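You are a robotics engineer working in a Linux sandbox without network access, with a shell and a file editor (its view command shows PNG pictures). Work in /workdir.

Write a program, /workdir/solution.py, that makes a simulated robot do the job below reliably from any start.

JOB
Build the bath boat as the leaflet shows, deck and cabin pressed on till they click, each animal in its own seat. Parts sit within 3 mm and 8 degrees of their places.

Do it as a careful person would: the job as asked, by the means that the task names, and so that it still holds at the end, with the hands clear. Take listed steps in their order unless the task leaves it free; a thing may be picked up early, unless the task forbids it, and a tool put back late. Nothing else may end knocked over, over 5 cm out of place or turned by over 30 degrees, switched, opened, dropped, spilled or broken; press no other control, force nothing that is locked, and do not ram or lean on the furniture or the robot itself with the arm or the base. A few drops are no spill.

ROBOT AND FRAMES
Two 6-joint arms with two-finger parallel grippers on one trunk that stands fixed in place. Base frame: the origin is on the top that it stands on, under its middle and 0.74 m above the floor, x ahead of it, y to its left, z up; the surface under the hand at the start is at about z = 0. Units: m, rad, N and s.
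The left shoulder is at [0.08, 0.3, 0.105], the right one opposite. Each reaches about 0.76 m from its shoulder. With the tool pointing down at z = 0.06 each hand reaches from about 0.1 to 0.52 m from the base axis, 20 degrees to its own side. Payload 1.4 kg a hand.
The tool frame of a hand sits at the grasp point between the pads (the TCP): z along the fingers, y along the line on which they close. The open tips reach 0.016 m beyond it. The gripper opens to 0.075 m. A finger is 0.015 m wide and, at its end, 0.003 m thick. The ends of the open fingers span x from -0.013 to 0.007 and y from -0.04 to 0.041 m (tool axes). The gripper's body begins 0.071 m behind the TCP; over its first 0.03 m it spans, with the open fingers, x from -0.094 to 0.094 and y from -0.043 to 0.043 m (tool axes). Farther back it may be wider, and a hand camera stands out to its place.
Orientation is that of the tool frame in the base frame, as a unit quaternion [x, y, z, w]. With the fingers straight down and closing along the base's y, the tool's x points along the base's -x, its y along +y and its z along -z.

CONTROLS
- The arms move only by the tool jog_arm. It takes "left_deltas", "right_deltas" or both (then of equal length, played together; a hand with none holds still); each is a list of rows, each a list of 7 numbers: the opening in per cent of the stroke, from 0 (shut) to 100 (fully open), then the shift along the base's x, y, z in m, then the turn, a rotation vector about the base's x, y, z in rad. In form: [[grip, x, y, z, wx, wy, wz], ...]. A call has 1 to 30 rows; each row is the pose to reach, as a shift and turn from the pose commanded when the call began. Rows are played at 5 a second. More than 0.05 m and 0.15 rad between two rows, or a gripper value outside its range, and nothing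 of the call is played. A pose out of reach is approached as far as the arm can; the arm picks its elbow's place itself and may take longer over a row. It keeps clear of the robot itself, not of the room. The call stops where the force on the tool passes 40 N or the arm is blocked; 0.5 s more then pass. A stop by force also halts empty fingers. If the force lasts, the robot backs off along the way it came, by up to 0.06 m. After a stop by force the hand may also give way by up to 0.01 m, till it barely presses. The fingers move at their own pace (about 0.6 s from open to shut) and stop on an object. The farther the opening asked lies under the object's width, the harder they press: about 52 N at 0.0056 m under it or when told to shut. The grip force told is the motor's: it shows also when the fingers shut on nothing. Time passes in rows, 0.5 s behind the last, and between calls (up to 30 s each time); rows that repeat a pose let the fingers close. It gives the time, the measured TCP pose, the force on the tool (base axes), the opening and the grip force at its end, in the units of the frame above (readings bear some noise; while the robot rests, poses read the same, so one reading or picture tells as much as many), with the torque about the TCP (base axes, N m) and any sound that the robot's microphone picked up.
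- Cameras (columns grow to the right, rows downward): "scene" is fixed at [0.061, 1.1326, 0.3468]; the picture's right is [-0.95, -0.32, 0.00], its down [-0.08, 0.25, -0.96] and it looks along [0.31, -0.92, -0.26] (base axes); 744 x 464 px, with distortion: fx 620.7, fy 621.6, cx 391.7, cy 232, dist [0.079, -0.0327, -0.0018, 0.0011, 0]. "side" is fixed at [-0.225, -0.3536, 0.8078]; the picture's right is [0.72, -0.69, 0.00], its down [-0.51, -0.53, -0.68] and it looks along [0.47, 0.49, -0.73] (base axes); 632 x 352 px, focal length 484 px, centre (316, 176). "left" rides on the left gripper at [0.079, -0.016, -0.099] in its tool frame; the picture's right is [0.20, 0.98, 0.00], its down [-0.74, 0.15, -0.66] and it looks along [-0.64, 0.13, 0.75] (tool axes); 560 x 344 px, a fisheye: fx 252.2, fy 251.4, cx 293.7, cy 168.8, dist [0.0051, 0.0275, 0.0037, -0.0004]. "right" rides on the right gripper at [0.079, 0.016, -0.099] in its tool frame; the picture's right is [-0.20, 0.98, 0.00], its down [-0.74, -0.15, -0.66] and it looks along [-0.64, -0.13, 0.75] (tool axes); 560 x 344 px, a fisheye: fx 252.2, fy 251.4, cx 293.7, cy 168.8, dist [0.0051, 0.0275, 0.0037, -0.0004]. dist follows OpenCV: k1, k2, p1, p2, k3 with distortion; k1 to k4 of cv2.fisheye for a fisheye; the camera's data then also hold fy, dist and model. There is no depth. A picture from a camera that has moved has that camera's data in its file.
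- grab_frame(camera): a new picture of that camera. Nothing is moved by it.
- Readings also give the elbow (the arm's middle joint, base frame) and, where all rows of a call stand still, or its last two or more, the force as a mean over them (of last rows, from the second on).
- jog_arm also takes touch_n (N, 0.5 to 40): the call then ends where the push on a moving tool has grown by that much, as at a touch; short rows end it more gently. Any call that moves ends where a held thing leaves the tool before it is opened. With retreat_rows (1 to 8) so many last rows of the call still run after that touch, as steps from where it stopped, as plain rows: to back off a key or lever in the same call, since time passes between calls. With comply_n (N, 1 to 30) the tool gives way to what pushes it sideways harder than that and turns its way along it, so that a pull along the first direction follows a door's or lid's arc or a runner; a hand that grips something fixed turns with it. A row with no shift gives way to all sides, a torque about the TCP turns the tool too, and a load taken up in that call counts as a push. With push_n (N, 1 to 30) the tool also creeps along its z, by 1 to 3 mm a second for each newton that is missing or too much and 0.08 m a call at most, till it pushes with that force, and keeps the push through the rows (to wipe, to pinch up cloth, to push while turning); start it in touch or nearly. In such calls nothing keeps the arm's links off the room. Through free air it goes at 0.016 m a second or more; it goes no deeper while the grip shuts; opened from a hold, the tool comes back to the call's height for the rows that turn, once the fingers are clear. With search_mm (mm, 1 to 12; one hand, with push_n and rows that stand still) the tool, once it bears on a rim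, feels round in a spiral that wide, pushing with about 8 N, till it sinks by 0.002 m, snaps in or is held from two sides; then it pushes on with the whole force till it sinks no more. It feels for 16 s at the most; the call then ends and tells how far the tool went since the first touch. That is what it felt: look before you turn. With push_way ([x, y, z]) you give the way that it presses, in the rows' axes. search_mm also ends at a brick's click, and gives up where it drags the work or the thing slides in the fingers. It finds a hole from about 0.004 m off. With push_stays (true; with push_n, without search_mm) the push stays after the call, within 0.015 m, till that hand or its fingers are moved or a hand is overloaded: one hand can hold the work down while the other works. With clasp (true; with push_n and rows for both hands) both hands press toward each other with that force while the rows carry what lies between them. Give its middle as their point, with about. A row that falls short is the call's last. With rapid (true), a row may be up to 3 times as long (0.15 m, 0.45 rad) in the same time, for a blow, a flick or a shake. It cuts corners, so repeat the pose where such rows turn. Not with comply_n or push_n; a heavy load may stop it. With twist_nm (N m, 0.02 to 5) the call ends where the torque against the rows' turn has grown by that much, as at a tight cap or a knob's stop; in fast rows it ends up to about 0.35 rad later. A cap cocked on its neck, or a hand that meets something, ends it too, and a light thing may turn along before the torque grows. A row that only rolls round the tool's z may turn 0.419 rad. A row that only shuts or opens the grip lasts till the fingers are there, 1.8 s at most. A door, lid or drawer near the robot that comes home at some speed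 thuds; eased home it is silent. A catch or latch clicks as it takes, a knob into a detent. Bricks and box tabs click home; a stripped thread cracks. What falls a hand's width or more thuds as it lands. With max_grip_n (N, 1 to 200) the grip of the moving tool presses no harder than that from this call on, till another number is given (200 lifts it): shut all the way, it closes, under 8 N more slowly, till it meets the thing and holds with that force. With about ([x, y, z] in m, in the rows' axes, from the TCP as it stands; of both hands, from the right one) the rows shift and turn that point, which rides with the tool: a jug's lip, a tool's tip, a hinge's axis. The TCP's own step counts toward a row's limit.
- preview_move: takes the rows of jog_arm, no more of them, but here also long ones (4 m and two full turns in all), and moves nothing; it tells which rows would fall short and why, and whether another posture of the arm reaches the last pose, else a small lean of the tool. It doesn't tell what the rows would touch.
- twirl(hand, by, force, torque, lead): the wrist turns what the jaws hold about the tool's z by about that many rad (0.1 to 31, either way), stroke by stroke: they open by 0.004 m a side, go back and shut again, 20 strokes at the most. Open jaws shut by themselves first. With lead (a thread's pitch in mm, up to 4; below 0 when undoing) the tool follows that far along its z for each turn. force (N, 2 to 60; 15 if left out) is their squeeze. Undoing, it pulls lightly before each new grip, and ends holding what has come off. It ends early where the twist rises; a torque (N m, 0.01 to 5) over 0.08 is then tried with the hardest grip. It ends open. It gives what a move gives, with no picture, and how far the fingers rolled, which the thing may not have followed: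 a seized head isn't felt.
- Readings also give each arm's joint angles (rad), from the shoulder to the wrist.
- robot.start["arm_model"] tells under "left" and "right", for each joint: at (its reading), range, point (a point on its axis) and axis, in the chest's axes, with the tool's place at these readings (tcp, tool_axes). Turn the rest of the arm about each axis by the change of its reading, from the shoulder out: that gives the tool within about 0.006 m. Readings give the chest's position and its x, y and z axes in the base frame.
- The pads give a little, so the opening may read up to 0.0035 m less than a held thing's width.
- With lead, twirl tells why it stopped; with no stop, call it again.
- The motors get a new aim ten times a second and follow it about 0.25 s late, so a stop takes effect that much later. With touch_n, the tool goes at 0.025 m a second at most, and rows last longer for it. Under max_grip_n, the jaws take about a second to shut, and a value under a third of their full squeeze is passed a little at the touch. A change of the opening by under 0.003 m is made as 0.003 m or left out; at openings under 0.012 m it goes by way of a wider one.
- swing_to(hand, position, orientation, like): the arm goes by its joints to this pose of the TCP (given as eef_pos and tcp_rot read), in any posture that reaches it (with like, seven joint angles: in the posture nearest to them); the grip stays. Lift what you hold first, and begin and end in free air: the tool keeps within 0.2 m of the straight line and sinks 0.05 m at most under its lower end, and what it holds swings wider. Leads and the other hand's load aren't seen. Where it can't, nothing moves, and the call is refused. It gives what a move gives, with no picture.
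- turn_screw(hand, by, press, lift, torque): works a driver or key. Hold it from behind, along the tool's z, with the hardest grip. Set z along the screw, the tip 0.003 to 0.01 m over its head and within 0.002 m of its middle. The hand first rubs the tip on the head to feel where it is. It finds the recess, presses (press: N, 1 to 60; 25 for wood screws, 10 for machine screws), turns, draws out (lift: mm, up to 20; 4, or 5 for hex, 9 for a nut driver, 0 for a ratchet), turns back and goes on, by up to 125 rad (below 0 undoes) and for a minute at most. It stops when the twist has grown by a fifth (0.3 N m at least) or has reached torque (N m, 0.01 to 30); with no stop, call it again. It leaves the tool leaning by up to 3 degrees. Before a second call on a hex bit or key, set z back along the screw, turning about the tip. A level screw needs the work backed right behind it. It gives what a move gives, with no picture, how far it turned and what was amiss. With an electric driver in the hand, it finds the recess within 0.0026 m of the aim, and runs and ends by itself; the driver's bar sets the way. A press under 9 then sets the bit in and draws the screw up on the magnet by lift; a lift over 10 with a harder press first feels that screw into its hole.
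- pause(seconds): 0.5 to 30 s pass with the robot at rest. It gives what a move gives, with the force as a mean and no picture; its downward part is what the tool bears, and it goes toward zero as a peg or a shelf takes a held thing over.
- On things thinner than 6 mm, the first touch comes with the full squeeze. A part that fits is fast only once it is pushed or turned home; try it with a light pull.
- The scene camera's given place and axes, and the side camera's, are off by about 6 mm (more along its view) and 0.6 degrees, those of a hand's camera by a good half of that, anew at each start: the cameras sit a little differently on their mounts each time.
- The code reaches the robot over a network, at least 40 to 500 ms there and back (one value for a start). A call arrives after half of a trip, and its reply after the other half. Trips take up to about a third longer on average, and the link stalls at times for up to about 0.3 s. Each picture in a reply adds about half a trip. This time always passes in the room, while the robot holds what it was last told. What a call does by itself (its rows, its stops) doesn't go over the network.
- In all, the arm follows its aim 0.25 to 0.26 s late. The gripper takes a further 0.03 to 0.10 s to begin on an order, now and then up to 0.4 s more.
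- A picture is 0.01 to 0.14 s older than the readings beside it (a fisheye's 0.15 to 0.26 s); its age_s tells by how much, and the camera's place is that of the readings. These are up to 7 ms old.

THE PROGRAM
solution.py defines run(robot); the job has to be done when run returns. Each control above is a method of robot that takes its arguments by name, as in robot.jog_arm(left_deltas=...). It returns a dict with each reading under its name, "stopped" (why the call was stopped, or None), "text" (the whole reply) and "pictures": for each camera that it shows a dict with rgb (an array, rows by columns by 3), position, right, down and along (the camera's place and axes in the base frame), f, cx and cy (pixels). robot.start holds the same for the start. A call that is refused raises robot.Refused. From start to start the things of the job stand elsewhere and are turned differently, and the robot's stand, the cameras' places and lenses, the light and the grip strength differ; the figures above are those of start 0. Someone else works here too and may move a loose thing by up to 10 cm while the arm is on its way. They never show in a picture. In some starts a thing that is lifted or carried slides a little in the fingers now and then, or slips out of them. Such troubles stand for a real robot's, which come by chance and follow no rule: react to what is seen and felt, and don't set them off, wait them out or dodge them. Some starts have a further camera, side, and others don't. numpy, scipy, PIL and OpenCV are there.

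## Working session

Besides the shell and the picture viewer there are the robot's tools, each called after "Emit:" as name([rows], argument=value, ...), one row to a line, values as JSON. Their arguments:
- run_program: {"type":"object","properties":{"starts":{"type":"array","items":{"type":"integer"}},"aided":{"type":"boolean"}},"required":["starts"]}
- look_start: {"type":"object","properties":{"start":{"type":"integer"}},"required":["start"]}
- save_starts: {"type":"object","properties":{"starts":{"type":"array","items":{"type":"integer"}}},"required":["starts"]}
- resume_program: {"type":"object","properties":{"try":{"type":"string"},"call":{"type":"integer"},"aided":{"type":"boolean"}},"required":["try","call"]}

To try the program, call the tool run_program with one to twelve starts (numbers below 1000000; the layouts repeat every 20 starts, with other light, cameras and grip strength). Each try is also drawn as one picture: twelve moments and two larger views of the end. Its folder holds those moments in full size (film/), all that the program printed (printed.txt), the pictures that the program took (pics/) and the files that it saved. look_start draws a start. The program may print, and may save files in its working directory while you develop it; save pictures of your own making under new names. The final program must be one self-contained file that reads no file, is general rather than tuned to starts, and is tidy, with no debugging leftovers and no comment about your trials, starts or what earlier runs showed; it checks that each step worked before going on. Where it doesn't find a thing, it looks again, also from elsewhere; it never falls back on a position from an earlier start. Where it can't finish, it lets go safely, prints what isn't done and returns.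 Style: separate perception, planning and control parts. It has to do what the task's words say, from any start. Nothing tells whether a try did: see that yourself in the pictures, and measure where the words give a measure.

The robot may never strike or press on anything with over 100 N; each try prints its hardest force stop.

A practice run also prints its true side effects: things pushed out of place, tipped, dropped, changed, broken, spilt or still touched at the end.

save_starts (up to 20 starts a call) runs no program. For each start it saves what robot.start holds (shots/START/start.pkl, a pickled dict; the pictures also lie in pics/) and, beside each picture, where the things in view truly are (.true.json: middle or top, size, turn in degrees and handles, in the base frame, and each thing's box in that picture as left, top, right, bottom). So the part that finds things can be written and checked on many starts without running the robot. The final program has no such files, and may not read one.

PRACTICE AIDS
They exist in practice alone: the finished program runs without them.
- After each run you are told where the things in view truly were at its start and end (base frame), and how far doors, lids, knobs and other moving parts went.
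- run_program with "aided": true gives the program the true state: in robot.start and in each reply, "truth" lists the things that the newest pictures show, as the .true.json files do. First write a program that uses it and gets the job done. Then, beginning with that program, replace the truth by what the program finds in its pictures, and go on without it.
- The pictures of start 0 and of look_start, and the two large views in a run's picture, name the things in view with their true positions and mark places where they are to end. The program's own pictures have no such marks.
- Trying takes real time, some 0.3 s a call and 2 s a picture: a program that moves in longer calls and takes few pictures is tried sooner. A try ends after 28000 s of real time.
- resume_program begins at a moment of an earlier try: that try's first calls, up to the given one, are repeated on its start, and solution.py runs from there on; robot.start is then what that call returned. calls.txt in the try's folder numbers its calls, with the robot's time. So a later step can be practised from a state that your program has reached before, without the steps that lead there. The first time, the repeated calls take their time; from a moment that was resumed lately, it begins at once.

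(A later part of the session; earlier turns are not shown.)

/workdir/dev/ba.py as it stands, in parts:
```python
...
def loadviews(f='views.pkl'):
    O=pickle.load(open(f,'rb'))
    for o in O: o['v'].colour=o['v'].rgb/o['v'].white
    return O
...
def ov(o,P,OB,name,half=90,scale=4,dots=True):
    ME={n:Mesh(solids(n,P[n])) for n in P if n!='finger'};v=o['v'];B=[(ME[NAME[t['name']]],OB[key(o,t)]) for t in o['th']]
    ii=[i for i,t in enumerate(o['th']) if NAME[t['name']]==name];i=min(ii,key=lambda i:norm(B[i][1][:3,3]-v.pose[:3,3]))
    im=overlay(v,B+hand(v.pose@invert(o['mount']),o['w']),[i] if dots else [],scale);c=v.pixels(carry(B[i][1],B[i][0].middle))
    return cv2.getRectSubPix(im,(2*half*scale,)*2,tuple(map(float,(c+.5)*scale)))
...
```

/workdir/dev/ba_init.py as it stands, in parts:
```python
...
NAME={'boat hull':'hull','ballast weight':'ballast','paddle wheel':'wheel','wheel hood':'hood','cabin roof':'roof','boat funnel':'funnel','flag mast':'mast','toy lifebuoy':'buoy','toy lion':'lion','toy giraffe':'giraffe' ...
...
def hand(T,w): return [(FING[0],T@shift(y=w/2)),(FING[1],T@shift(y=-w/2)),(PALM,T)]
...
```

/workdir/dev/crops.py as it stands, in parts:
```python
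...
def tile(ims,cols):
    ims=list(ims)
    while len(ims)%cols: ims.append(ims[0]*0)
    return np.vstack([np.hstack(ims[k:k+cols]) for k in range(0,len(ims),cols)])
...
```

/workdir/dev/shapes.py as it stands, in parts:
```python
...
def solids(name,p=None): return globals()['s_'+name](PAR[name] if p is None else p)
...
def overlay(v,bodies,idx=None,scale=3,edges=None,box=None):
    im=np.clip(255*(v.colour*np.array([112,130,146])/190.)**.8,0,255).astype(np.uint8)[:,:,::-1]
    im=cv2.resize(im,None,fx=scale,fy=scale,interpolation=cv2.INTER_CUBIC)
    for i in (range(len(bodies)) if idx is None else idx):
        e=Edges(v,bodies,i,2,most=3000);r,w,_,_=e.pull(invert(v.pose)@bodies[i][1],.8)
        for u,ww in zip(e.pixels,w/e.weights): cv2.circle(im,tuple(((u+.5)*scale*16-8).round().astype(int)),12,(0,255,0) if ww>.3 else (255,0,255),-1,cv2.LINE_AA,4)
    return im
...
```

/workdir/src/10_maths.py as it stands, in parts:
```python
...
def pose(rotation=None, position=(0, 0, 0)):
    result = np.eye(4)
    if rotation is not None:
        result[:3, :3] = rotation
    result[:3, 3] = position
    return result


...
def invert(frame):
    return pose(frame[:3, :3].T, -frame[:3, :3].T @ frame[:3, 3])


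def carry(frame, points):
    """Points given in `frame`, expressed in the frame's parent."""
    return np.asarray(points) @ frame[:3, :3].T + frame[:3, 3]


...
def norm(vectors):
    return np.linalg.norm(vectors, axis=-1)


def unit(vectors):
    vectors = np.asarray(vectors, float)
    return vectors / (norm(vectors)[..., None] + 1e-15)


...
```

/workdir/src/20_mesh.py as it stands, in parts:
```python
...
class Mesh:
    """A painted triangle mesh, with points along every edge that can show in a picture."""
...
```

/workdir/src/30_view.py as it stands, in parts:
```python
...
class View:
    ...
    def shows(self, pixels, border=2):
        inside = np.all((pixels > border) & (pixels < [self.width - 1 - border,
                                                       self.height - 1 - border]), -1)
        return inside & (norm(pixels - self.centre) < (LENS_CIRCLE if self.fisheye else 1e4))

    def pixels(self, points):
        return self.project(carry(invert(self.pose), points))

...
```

```bash
cd /workdir && cat dev/ba_init.py dev/ba.py dev/collect.py dev/common.py dev/crops.py dev/fitfinger.py; ls dev/v | head -80
```

```text
import load;load._load('src/30_view.py','dev/pal0.py','dev/shapes.py')
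from load import *
from kin0 import rd,rq
pf,M=pickle.load(open('finger.pkl','rb'));FING=[Mesh(s_finger(pf,g)) for g in (1,-1)];PALM=Mesh(s_palm())
NAME={'boat hull':'hull','ballast weight':'ballast','paddle wheel':'wheel','wheel hood':'hood','cabin roof':'roof','boat funnel':'funnel','flag mast':'mast','toy lifebuoy':'buoy','toy lion':'lion','toy giraffe':'giraffe','toy fox':'fox','boat deck':'deck','boat cabin':'cabin'}
OFF={'mast':-.0085,'lion':.001,'fox':.004,'giraffe':.003}
def hand(T,w): return [(FING[0],T@shift(y=w/2)),(FING[1],T@shift(y=-w/2)),(PALM,T)]
def truth_pose(t):
    n=NAME[t['name']];return pose(rot_z(np.radians(t['yaw'])),[*t['centre'][:2],0])@shift(-OFF.get(n,0))
def fitcam(v,B,idx,T0,reaches,sig=(.006,.05),hb=None):
    for reach in reaches:
        BB=B+(hb(v.pose) if hb else []);E=[Edges(v,BB,i,reach,200) for i in idx]
        for sp in (reach/2,reach/3,max(reach/4,.6)):
            iw=1/np.repeat(sig,3)**2;H=np.diag(iw);b=-iw*difference(v.pose,T0)
            for i,e in zip(idx,E):
                r,w,g,P=e.pull(invert(v.pose)@B[i][1],sp);gw=g@v.pose[:3,:3].T;Pw=P@v.pose[:3,:3].T;A=np.c_[-gw,-np.cross(Pw,gw)];w=w/max(sp,1)**2
                H+=A.T@(A*w[:,None]);b+=A.T@(r*w)
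            v.pose=nudge(v.pose,np.linalg.solve(H,b))
    return sum(e.pull(invert(v.pose)@B[i][1],.8)[1].sum() for i,e in zip(idx,E))/(1e-9+sum(e.weights.sum() for e in E))
if __name__=='__main__':
  ME={n:Mesh(solids(n)) for n in PAR if n!='finger'};out=[]
  for f,st in (('005_start13',13),('006_start8',8)):
    for li,l in enumerate(pickle.load(open(f'../runs/{f}/log.pkl','rb'))):
        side=list(l['pictures'])[0];v=View(l['pictures'][side]);balance(v);mount=M[(st,side)];T=rd(l['read'],side);v.pose=T@mount;w=l['read'][side+'_width']
        th=[t for t in l['truth'] if t['name'] in NAME and t['tilt']<2];B=[(ME[NAME[t['name']]],truth_pose(t)) for t in th]
        px=np.stack(np.meshgrid(np.arange(0,560,3),np.arange(0,344,3)),-1).astype(float);R=v.rays(px).reshape(-1,3)@v.pose[:3,:3].T
        dep,pa,ow=cast_scene(B,v.pose[:3,3],R);hd=cast_scene(hand(T,w),v.pose[:3,3],R)[0].reshape(px.shape[:2]);pa=pa.reshape(px.shape[:2])
        F=colour_features(v.sample(px));ok=np.isinf(hd)&v.shows(px);sc=0
        lt=colour_misfit(F,TABLE)
        for k in np.unique(pa):
            if k in(TABLE,BLACK): continue
            llr=(np.clip(np.minimum(lt,16)-colour_misfit(F,k),-6,6)*ok).astype(np.float32)
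            sc=sc+cv2.matchTemplate(np.pad(llr,12),(pa==k).astype(np.float32),cv2.TM_CCORR)
        dy,dx=(np.array(np.unravel_index(np.argmax(sc),sc.shape))-12)*3
        c=px[pa>0].mean(0);a,b=v.rays(np.array([c,c+[dx,dy]]));T0=v.pose.copy();v.pose[:3,:3]=v.pose[:3,:3]@turn_onto(b,a)
        idx=[i for i in range(len(B)) if (ow==i).sum()>8]
        s=fitcam(v,B,idx,T0,(12,8,6,4,3),hb=lambda C:hand(C@invert(mount),w))
        out.append(dict(v=v,st=st,side=side,li=li,tag=l['tag'],T=T,q=rq(l['read'],side),w=w,th=th,idx=idx,sup=s,mount=mount,cmd=l['cmd'][side]))
        if li%12==0: print(st,li,l['tag'],round(s,2),(difference(v.pose@invert(mount),T)*[1e3,1e3,1e3,57.3,57.3,57.3]).round(1),v.white)
  for o in out: o['v'].rgb=o['v'].rgb.astype(np.uint8);o['v'].colour=None
  pickle.dump(out,open('views.pkl','wb'))
from ba_init import *
from crops import tile
def loadviews(f='views.pkl'):
    O=pickle.load(open(f,'rb'))
    for o in O: o['v'].colour=o['v'].rgb/o['v'].white
    return O
def key(o,t): return (o['st'],t['name'],tuple(t['centre']))
FIX={'hull':('xe',),'deck':('xe',),'ballast':(),'roof':()}
def run_ba(O,P,OB,reaches,sig=1.5,verbose=True,use=lambda o:o['sup']>.25):
    names=[n for n in P if n!='finger'];keys=[(n,k) for n in names for k in P[n] if k not in FIX.get(n,())];P0={n:dict(P[n]) for n in names}
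    for o in O:
        for t in o['th']: OB.setdefault(key(o,t),truth_pose(t))
    KO=list(OB);T0={key(o,t):truth_pose(t) for o in O for t in o['th']}
    for reach in reaches:
        ME={n:Mesh(solids(n,P[n])) for n in names};SJ={n:shape_jac(globals()['s_'+n],P[n],[k for m,k in keys if m==n],ME[n]) for n in names}
        N=len(keys)+3*len(KO);H=np.zeros((N,N));b=np.zeros(N);back=[];stat={n:np.zeros(3) for n in names}
        for o in O:
            v=o['v'];B=[(ME[NAME[t['name']]],OB[key(o,t)]) for t in o['th']];BB=B+hand(v.pose@invert(o['mount']),o['w'])
            iw=1/np.repeat((.01,.06),3)**2;Hc=np.diag(iw);bc=-iw*difference(v.pose,o['T']@o['mount']);X=np.zeros((6,N));good=use(o);tot=np.zeros(2)
            for i in o['idx']:
                n=NAME[o['th'][i]['name']];T=B[i][1]
                if norm(T[:3,3]-v.pose[:3,3])>.45: continue
                e=Edges(v,BB,i,reach,400)
                if not len(e.points): continue
                r,w,g,Pc=e.pull(invert(v.pose)@T,max(reach/2.5,.6));gw=g@v.pose[:3,:3].T;Pw=Pc@v.pose[:3,:3].T;A=np.c_[-gw,-np.cross(Pw,gw)]
                Hc+=A.T@(A*w[:,None]);bc+=A.T@(r*w);tot+=[w.sum(),e.weights.sum()]
                if not good: continue
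                gl=gw@T[:3,:3];ks=[j for j,(m,k) in enumerate(keys) if m==n];ko=len(keys)+3*KO.index(key(o,o['th'][i]))
                S=np.c_[np.array([np.sum(SJ[n][keys[j][1]][e.chosen]*gl,1) for j in ks]).T,gw[:,:2],np.cross(e.points,gl)[:,2]];ix=np.r_[ks,ko+np.arange(3)]
                H[np.ix_(ix,ix)]+=S.T@(S*w[:,None]);b[ix]+=S.T@(r*w);X[:,ix]+=A.T@(S*w[:,None]);stat[n]+=[(w*r*r).sum(),w.sum(),e.weights.sum()]
            Hi=np.linalg.inv(Hc);H-=X.T@Hi@X;b-=X.T@Hi@bc;back.append((Hi,bc,X));o['sup']=tot[0]/(tot[1]+1e-9);o['cov']=Hi
        for j,(n,k) in enumerate(keys):
            s=.02 if k in('sx','sy') and n=='hull' else .1 if k=='ph' else sig;H[j,j]+=1/s**2;b[j]-=(P[n][k]-P0[n][k])/s**2
        for j,k in enumerate(KO):
            n=NAME[k[1]];s=np.array([.0003,.0003,.005] if n not in OFF else [.002,.002,.005])/3;ix=len(keys)+3*j+np.arange(3);H[ix,ix]+=1/s**2
            if k in T0: b[ix]-=difference(OB[k],T0[k])[[0,1,5]]/s**2
        d=np.linalg.solve(H,b)
        for j,(n,k) in enumerate(keys): P[n][k]=float(P[n][k]+d[j])
        for j,k in enumerate(KO): x=d[len(keys)+3*j:][:3];OB[k]=nudge(OB[k],np.array([x[0],x[1],0,0,0,x[2]]))
        for o,(Hi,bc,X) in zip(O,back): o['v'].pose=nudge(o['v'].pose,Hi@(bc-X@d))
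        if verbose: print(reach,' '.join(f'{n} {np.sqrt(s[0]/(s[1]+1e-9)):.2f}/{s[1]/(s[2]+1e-9):.2f}' for n,s in stat.items()),flush=True)
def save(O,P,OB):
    c=[o['v'].colour for o in O]
    for o in O:o['v'].colour=None
    pickle.dump(O,open('views2.pkl','wb'));pickle.dump((P,OB),open('par.pkl','wb'))
    for o,x in zip(O,c):o['v'].colour=x
def show(P):
    for n in P:
        if n!='finger': print(n,' '.join(f'{k}={x:.2f}' for k,x in P[n].items()))
def ov(o,P,OB,name,half=90,scale=4,dots=True):
    ME={n:Mesh(solids(n,P[n])) for n in P if n!='finger'};v=o['v'];B=[(ME[NAME[t['name']]],OB[key(o,t)]) for t in o['th']]
    ii=[i for i,t in enumerate(o['th']) if NAME[t['name']]==name];i=min(ii,key=lambda i:norm(B[i][1][:3,3]-v.pose[:3,3]))
    im=overlay(v,B+hand(v.pose@invert(o['mount']),o['w']),[i] if dots else [],scale);c=v.pixels(carry(B[i][1],B[i][0].middle))
    return cv2.getRectSubPix(im,(2*half*scale,)*2,tuple(map(float,(c+.5)*scale)))
if __name__=='__main__':
    O=loadviews();print(np.histogram([o['sup'] for o in O]));PAR['buoy']['ph']=0.;OB={}
    run_ba(O,PAR,OB,(8,6,5,4,4,3,3,2));show(PAR);save(O,PAR,OB)
def grip_pts(w=.075):
    P=[]
    for s in (1,-1):
        for t in np.linspace(0,1,7):
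            z=.016-.087*t
            for x in np.linspace(-.01-.084*t**1.5,.007,4):
                for y in (0,.003+.028*t): P.append([x,s*(w/2+y),z])
    for x in np.linspace(-.1,.015,6):
        for y in np.linspace(-.055,.055,5):
            for z in (-.071,-.1): P.append([x,y,z])
    for x in (.03,.06,.08,.1):
        for y in (-.035,0,.035):
            for z in (-.085,-.125): P.append([x,y,z])
    for z in (-.13,-.17,-.21):
        for x in (-.12,-.08,-.044,0):
            for y in (-.04,0,.04): P.append([x,y,z])
    return np.array(P)
GP=grip_pts()
def clear(side,T,things,m=.02):
    P=GP@T[:3,:3].T+T[:3,3]
    if P[:,2].min()<m: return False
    if np.any((np.hypot(P[:,0]-.06,abs(P[:,1])-.3)<.09)&(P[:,2]<.25)): return False
    if np.any((np.hypot(P[:,0],P[:,1])<.08)): return False
    for t in things:
        L=(P-t['centre'])@Rz(np.radians(t['yaw']))
        ins=np.all(abs(L)<np.array(t['size'])/2+m,1)
        if 'leaflet' in t['name']: ins&=(L[:,1]+.0965+m*1.5>(L[:,2]+.133)*.57)
        if ins.any(): return False
    return True
def path_ok(side,qa,qb,things,m=.016):
    n=int(abs(qa-qb).max()/.04)+2
    return all(clear(side,fk(side,qa+(qb-qa)*k/n),things,m) for k in range(1,n+1))
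def safe_go(b,side,T,things,rng):
    qa=ik(side,b.cmd[side]);qb=ik(side,T)
    if qa is None: qa=b.q(side)
    if path_ok(side,qa,qb,things): b.joint(side,T);return True
    for _ in range(150):
        v=[]
        for q in (qa,qb):
            u=q+np.array([0,-.3,0,0,0,0])*rng.uniform(0,1.5)+rng.normal(0,.08,6)
            v.append(np.clip(u,LO+.05,HI-.05))
        if path_ok(side,qa,v[0],things) and path_ok(side,v[1],qb,things) and path_ok(side,v[0],v[1],things):
            for q in v+[qb]: b.joint(side,fk(side,q))
            return True
    return False
def collect(robot,jobs,nv=12):
    b=Bot(robot);things=robot.start['truth'];rng=np.random.default_rng(0)
    for side,name,off,n in jobs:
        t=[t for t in things if t['name'].endswith(name)][0]
        c=np.array(t['centre'])+Rz(np.radians(t['yaw']))@np.array(off)
        C=[]
        for _ in range(2500):
            pt=np.array([rng.uniform(.025,.05),rng.uniform(-.015,.015),rng.uniform(-.035,.07)])
            R=Rz(rng.uniform(-np.pi,np.pi))@Ry(-rng.uniform(-.35,1.0))@Rx(rng.normal(0,.35))@DOWN
            T=pose(R,c-R@pt);q=ik(side,T)
            if q is None or q[2]<.55 or np.any(q<LO+.06) or np.any(q>HI-.06) or not clear(side,T,things): continue
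            d=R@(np.array([.079,-.016*SG[side],-.099])-pt);C.append((T,q,d/np.linalg.norm(d),np.linalg.norm(d)))
        if not C: print('none',name);continue
        D=np.array([x[2] for x in C]);dist=np.array([x[3] for x in C]);near=np.ones(len(C));pick=[]
        for k in range(n):
            i=np.argmax(near-5*dist);pick.append(C[i]);near=np.minimum(near,np.linalg.norm(D-D[i],axis=1));near[i]=-9
        while pick:
            q=b.q(side);i=np.argmin([abs(x[1]-q).max() for x in pick]);T=pick.pop(i)[0]
            if safe_go(b,side,T,things,rng):
                b.line(side,T);b.shot(side,name);b.log[-1]['read']={k:v for k,v in b.last.items() if k not in('text','pictures','truth')}
    b.save()
import pickle,json,glob,numpy as np
def truth(i):
    T={}
    for f in glob.glob(f'/workdir/shots/{i}/pics/*.true.json'):
        for t in json.load(open(f))['things']:
            T[(t['name'],tuple(t['centre']))]=t
    return [t for k,t in sorted(T.items())]
def start(i): return pickle.load(open(f'/workdir/shots/{i}/start.pkl','rb'))
import cv2
def camT(p):
    from kin0 import pose
    R=np.array([p['right'],p['down'],p['along']]).T;u,_,v=np.linalg.svd(R);return pose(u@v,p['position'])
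def proj(p,Pc):
    x,y,z=Pc[...,0],Pc[...,1],Pc[...,2]
    if p.get('model')=='fisheye':
        r=np.hypot(x,y)+1e-12;t=np.arctan2(r,z);k=p['dist'];t2=t*t
        s=t*(1+t2*(k[0]+t2*(k[1]+t2*(k[2]+t2*k[3]))))/r
        return np.stack([p['f']*x*s+p['cx'],p['fy']*y*s+p['cy']],-1)
    x=x/z;y=y/z
    if 'dist' in p:
        k=p['dist'];r2=x*x+y*y;s=1+r2*(k[0]+r2*(k[1]+r2*k[4]))
        x,y=x*s+2*k[2]*x*y+k[3]*(r2+2*x*x),y*s+k[2]*(r2+2*y*y)+2*k[3]*x*y
    return np.stack([p['f']*x+p['cx'],p.get('fy',p['f'])*y+p['cy']],-1)
def rectify(p,o,ex,ey,w,h,C=None):
    C=camT(p) if C is None else C
    g=np.asarray(o)+np.arange(w)[None,:,None]*np.asarray(ex)+np.arange(h)[:,None,None]*np.asarray(ey)
    uv=proj(p,(g-C[:3,3])@C[:3,:3]).astype(np.float32)
    return cv2.remap(p['rgb'][:,:,::-1].copy(),uv[...,0],uv[...,1],cv2.INTER_CUBIC)
from common import *
from kin0 import *
def crop(l,c,half,n=300,C=None):
    p=list(l['pictures'].values())[0];C=camT(p) if C is None else C
    d=np.array(c)-C[:3,3];d/=np.linalg.norm(d);ex=np.cross(d,[0,0,1]);ex/=np.linalg.norm(ex);ey=np.cross(d,ex);r=2*half/n
    im=rectify(p,np.array(c)-half*(ex+ey),ex*r,ey*r,n,n,C)
    return np.clip(255*(im/190.)**.8,0,255).astype(np.uint8)
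def tile(ims,cols):
    ims=list(ims)
    while len(ims)%cols: ims.append(ims[0]*0)
    return np.vstack([np.hstack(ims[k:k+cols]) for k in range(0,len(ims),cols)])
def top(l,name,z,w=1160,h=440,r=.00025,C=None):
    t=[t for t in l['truth'] if t['name'].endswith(name)][0];R=Rz(np.radians(t['yaw']))
    p=list(l['pictures'].values())[0]
    o=np.array([*t['centre'][:2],z])+R@[-w/2*r,h/2*r,0]
    im=rectify(p,o,R[:,0]*r,-R[:,1]*r,w,h,C);im=np.clip(255*(im/190.)**.8,0,255).astype(np.uint8)
    for x in range(-140,141,10): cv2.line(im,(int(w/2+x/r/1000),0),(int(w/2+x/r/1000),10 if x%50 else 25),(0,255,255),1)
    for y in range(-50,51,10): cv2.line(im,(0,int(h/2+y/r/1000)),(10 if y%50 else 25,int(h/2+y/r/1000)),(0,255,255),1)
    return im
import load;load._load('src/30_view.py','dev/pal0.py','dev/shapes.py')
from load import *
from crops import tile
from common import start
V=[]
for i in range(20):
    s=start(i)
    for side in MOUNT:
        v=View(s['pictures'][side]);balance(v);V.append((v,(i,side),s[side+'_width']))
for l in pickle.load(open('../runs/004_start13/log.pkl','rb'))[:10]*3:
    side=list(l['pictures'])[0];v=View(l['pictures'][side]);v.colour=v.rgb/(np.array([112,130,146]));V.append((v,(13,side),l['read'][side+'_width']))
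for f,i in (('005_start13',13),('006_start8',8)):
  for l in pickle.load(open(f'../runs/{f}/log.pkl','rb'))[::8]:
    side=list(l['pictures'])[0];v=View(l['pictures'][side]);balance(v);V.append((v,(i,side),l['read'][side+'_width']))
M={k:MOUNT[k[1]].copy() for _,k,_ in V};K=list(M);p=PAR['finger'];p0=dict(p);keys=list(p);palm=Mesh(s_palm())
for it,reach in enumerate([14,10,6,4,3,2,2,2,2,2]):
    ms=[Mesh(s_finger(p,g)) for g in (1,-1)];J=[shape_jac(lambda q:s_finger(q,g),p,keys,m) for g,m in zip((1,-1),ms)]
    n=6*len(K)+len(keys);H=np.zeros((n,n));b=np.zeros(n);res=[]
    for v,k,w in V:
        v.pose=M[k];B=[(ms[0],shift(y=w/2)),(ms[1],shift(y=-w/2)),(palm,np.eye(4))]
        for i in (0,1):
            e=Edges(v,B,i,reach);r,wt,g,P=e.pull(invert(v.pose)@B[i][1],max(reach/2.5,.7));wt=wt*(e.paints[:,0]!=e.paints[:,1])
            gw=g@v.pose[:3,:3].T;Pw=P@v.pose[:3,:3].T
            A=np.c_[-gw,-np.cross(Pw,gw),np.array([np.sum(J[i][q][e.chosen]*gw,1) for q in keys]).T];ix=np.r_[6*K.index(k)+np.arange(6),6*len(K)+np.arange(len(keys))]
            H[np.ix_(ix,ix)]+=A.T@(A*wt[:,None]);b[ix]+=A.T@(r*wt);res.append(np.c_[r,wt,e.weights])
    for j,k in enumerate(K):
        iw=1/np.r_[[.003]*3,[.005]*3]**2;s=slice(6*j,6*j+6);H[s,s]+=np.diag(iw);b[s]-=iw*difference(M[k],MOUNT[k[1]])
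    for j,q in enumerate(keys):
        iw=1/(.02 if it<3 else 4)**2;H[6*len(K)+j,6*len(K)+j]+=iw;b[6*len(K)+j]-=iw*(p[q]-p0[q])
    d=np.linalg.solve(H,b)
    for j,k in enumerate(K): M[k]=nudge(M[k],d[6*j:6*j+6])
    for j,q in enumerate(keys): p[q]+=d[6*len(K)+j]
    res=np.concatenate(res);print(it,np.sqrt(np.average(res[:,0]**2,weights=res[:,1])),res[:,1].sum()/res[:,2].sum())
print({k:round(float(x),2) for k,x in p.items()})
D=np.array([difference(M[k],MOUNT[k[1]]) for k in K])*1000;print(D.mean(0),D.std(0));print(D[K.index((13,'left'))],D[K.index((13,'right'))])
pickle.dump((p,M),open('finger.pkl','wb'))
ims=[]
for j in (0,17,40,41,46,49):
    v,k,w=V[j];v.pose=M[k];B=[(ms[0],shift(y=w/2)),(ms[1],shift(y=-w/2)),(palm,np.eye(4))];ims.append(overlay(v,B,(0,1))[330:900,330:1380])
cv2.imwrite('v/a.png',cv2.resize(tile(ims,2),None,fx=.8,fy=.8,interpolation=cv2.INTER_AREA))
a.png
b.png
c.png
scene0.png
scene10.png
side0.png
side10.png
```

View /workdir/start0/pics/000_scene.png

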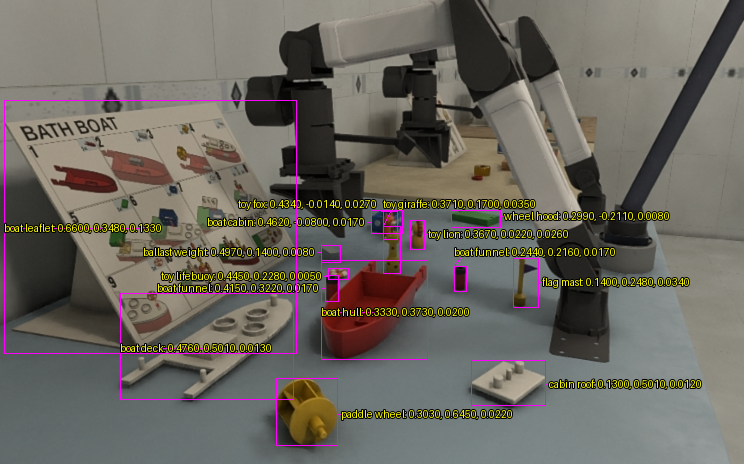

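View /workdir/start0/pics/000_side.png

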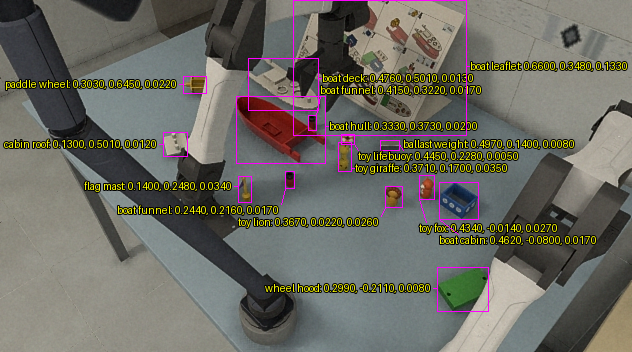

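```bash
cd /workdir/dev && cat > t1.py <<'E'
from ba import *
O=loadviews('views2.pkl');P,OB=pickle.load(open('par.pkl','rb'))
import collections
print(collections.Counter((o['st'],o['tag']) for o in O))
def best(name,n,dots=True,half=60,scale=4):
    c=[]
    for o in O:
        for t in o['th']:
            if NAME[t['name']]==name and o['sup']>.4:
                v=o['v'];p=np.array(t['centre']);px=v.pixels(p)
                if v.shows(px,50): c.append((norm(p-v.pose[:3,3]),id(o),o))
    c.sort(key=lambda x:x[:2]);return [ov(x[2],P,OB,name,half,scale,dots) for x in c[:n*2:2]]
if __name__=='__main__':
    ims=best('hood',4,half=100,scale=2)+best('roof',4,half=100,scale=2)+best('wheel',4,half=100,scale=2)
    cv2.imwrite('v/a.png',tile(ims,4))
E
python3 t1.py
```

```text
Counter({(8, 'deck'): 36, (13, 'hull'): 26, (13, 'deck'): 20, (8, 'fox'): 12, (8, 'giraffe'): 12, (8, 'lion'): 11, (13, 'paddle'): 10, (13, 'roof'): 10, (13, 'mast'): 10, (13, 'lion'): 10, (13, 'cabin'): 10, (13, 'fox'): 10, (13, 'giraffe'): 10, (13, 'hood'): 10, (8, 'hood'): 10, (13, 'funnel'): 8, (8, 'mast'): 8, (8, 'cabin'): 7, (13, 'buoy'): 6, (13, 'weight'): 6})
```

View /workdir/dev/v/a.png

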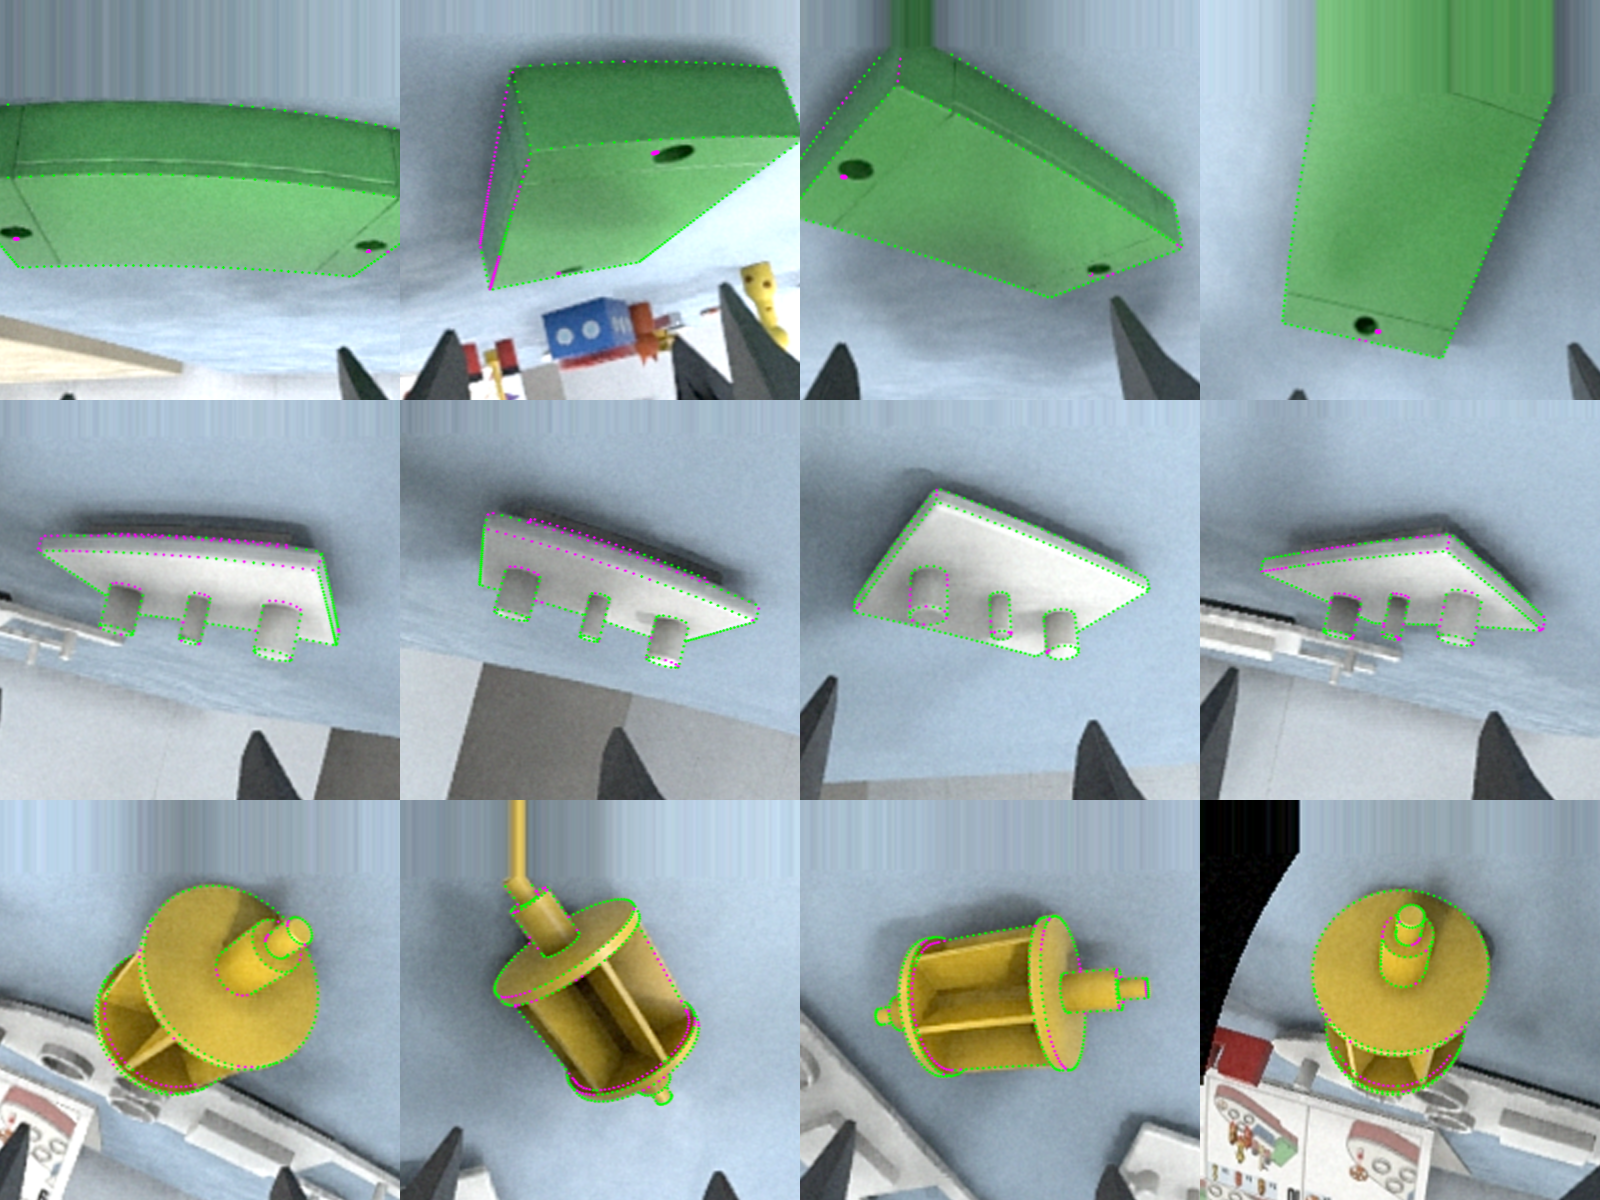

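```bash
cd /workdir/dev && cat > t2.py <<'E'
from t1 import *
def rect(o,T,c,half,n=300):
    v=o['v'];p=carry(T,c);d=unit(p-v.pose[:3,3]);ex=unit(np.cross(d,UP));ey=np.cross(d,ex);g=(np.arange(n)-n/2+.5)*2*half/n
    G=p+g[None,:,None]*ex+g[:,None,None]*ey;px=v.pixels(G).astype(np.float32)
    im=cv2.remap(v.colour.astype(np.float32),px,None,cv2.INTER_CUBIC)
    im=np.clip(255*np.clip(im*np.array([112,130,146])/190.,0,9)**.8,0,255).astype(np.uint8)[:,:,::-1].copy()
    e=carry(invert(T),v.pose[:3,3])-c
    cv2.putText(im,'az%d el%d d%d'%(np.degrees(math.atan2(e[1],e[0])),np.degrees(math.asin(e[2]/norm(e))),norm(e)*1000),(3,14),0,.45,(0,0,255),1)
    return im,math.atan2(e[1],e[0])
def allv(name,c,half,tags,n=300):
    out=[]
    for o in O:
        if o['tag'] not in tags: continue
        for t in o['th']:
            if NAME[t['name']]==name and o['sup']>.3:
                T=OB[key(o,t)]
                if o['v'].shows(o['v'].pixels(carry(T,c)),20) and norm(carry(T,c)-o['v'].pose[:3,3])<.22: out.append(rect(o,T,np.array(c),half,n))
    out.sort(key=lambda x:x[1]);return [x[0] for x in out]
if __name__=='__main__':
    cv2.imwrite('v/a.png',tile(allv('hood',(0,0,.008),.06,('hood',)),5))
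    cv2.imwrite('v/b.png',tile(best('deck',6,half=170,scale=1)+best('hull',6,half=170,scale=1),4))
E
python3 t2.py
```

```text
Counter({(8, 'deck'): 36, (13, 'hull'): 26, (13, 'deck'): 20, (8, 'fox'): 12, (8, 'giraffe'): 12, (8, 'lion'): 11, (13, 'paddle'): 10, (13, 'roof'): 10, (13, 'mast'): 10, (13, 'lion'): 10, (13, 'cabin'): 10, (13, 'fox'): 10, (13, 'giraffe'): 10, (13, 'hood'): 10, (8, 'hood'): 10, (13, 'funnel'): 8, (8, 'mast'): 8, (8, 'cabin'): 7, (13, 'buoy'): 6, (13, 'weight'): 6})
```

View /workdir/dev/v/a.png

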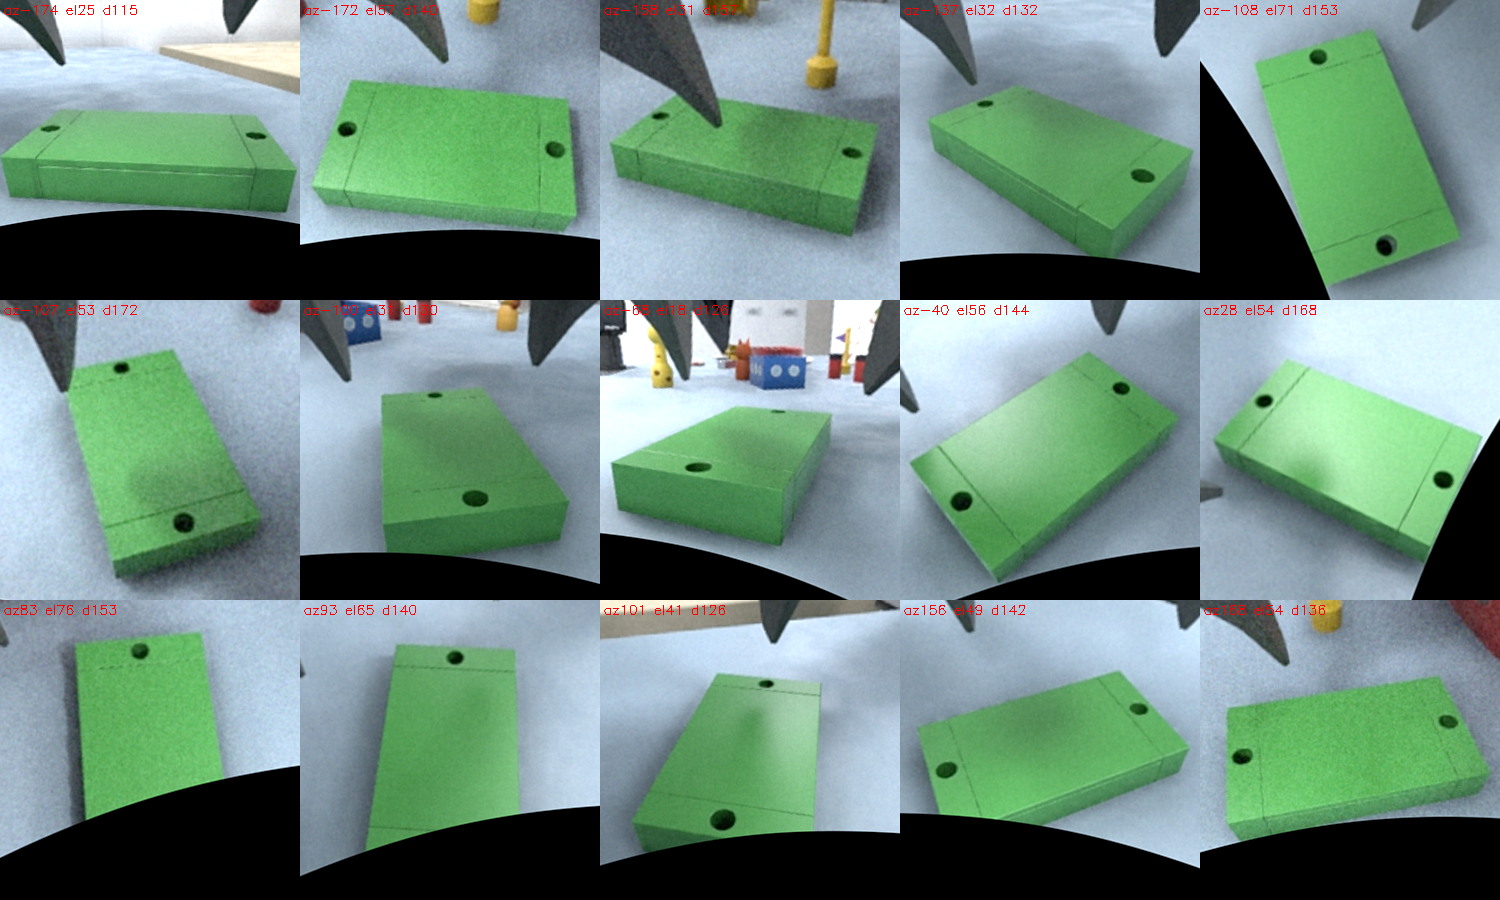

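```bash
cd /workdir/dev && cat > t3.py <<'E'
from t2 import *
def full(name,tags,n,scale=2):
    c=[]
    for o in O:
        if o['tag'] in tags and o['sup']>.3: c.append(o)
    c=c[::max(1,len(c)//n)][:n]
    ME={k:Mesh(solids(k,P[k])) for k in P if k!='finger'};ims=[]
    for o in c:
        v=o['v'];B=[(ME[NAME[t['name']]],OB[key(o,t)]) for t in o['th']];ii=[i for i,t in enumerate(o['th']) if NAME[t['name']]==name]
        ims.append(overlay(v,B+hand(v.pose@invert(o['mount']),o['w']),ii,scale)[:220*scale,60*scale:500*scale])
    return ims
if __name__=='__main__':
    cv2.imwrite('v/a.png',tile(full('deck',('deck',),6),2))
    cv2.imwrite('v/b.png',tile(full('hull',('hull',),6),2))
E
python3 t3.py
```

```text
Counter({(8, 'deck'): 36, (13, 'hull'): 26, (13, 'deck'): 20, (8, 'fox'): 12, (8, 'giraffe'): 12, (8, 'lion'): 11, (13, 'paddle'): 10, (13, 'roof'): 10, (13, 'mast'): 10, (13, 'lion'): 10, (13, 'cabin'): 10, (13, 'fox'): 10, (13, 'giraffe'): 10, (13, 'hood'): 10, (8, 'hood'): 10, (13, 'funnel'): 8, (8, 'mast'): 8, (8, 'cabin'): 7, (13, 'buoy'): 6, (13, 'weight'): 6})
```

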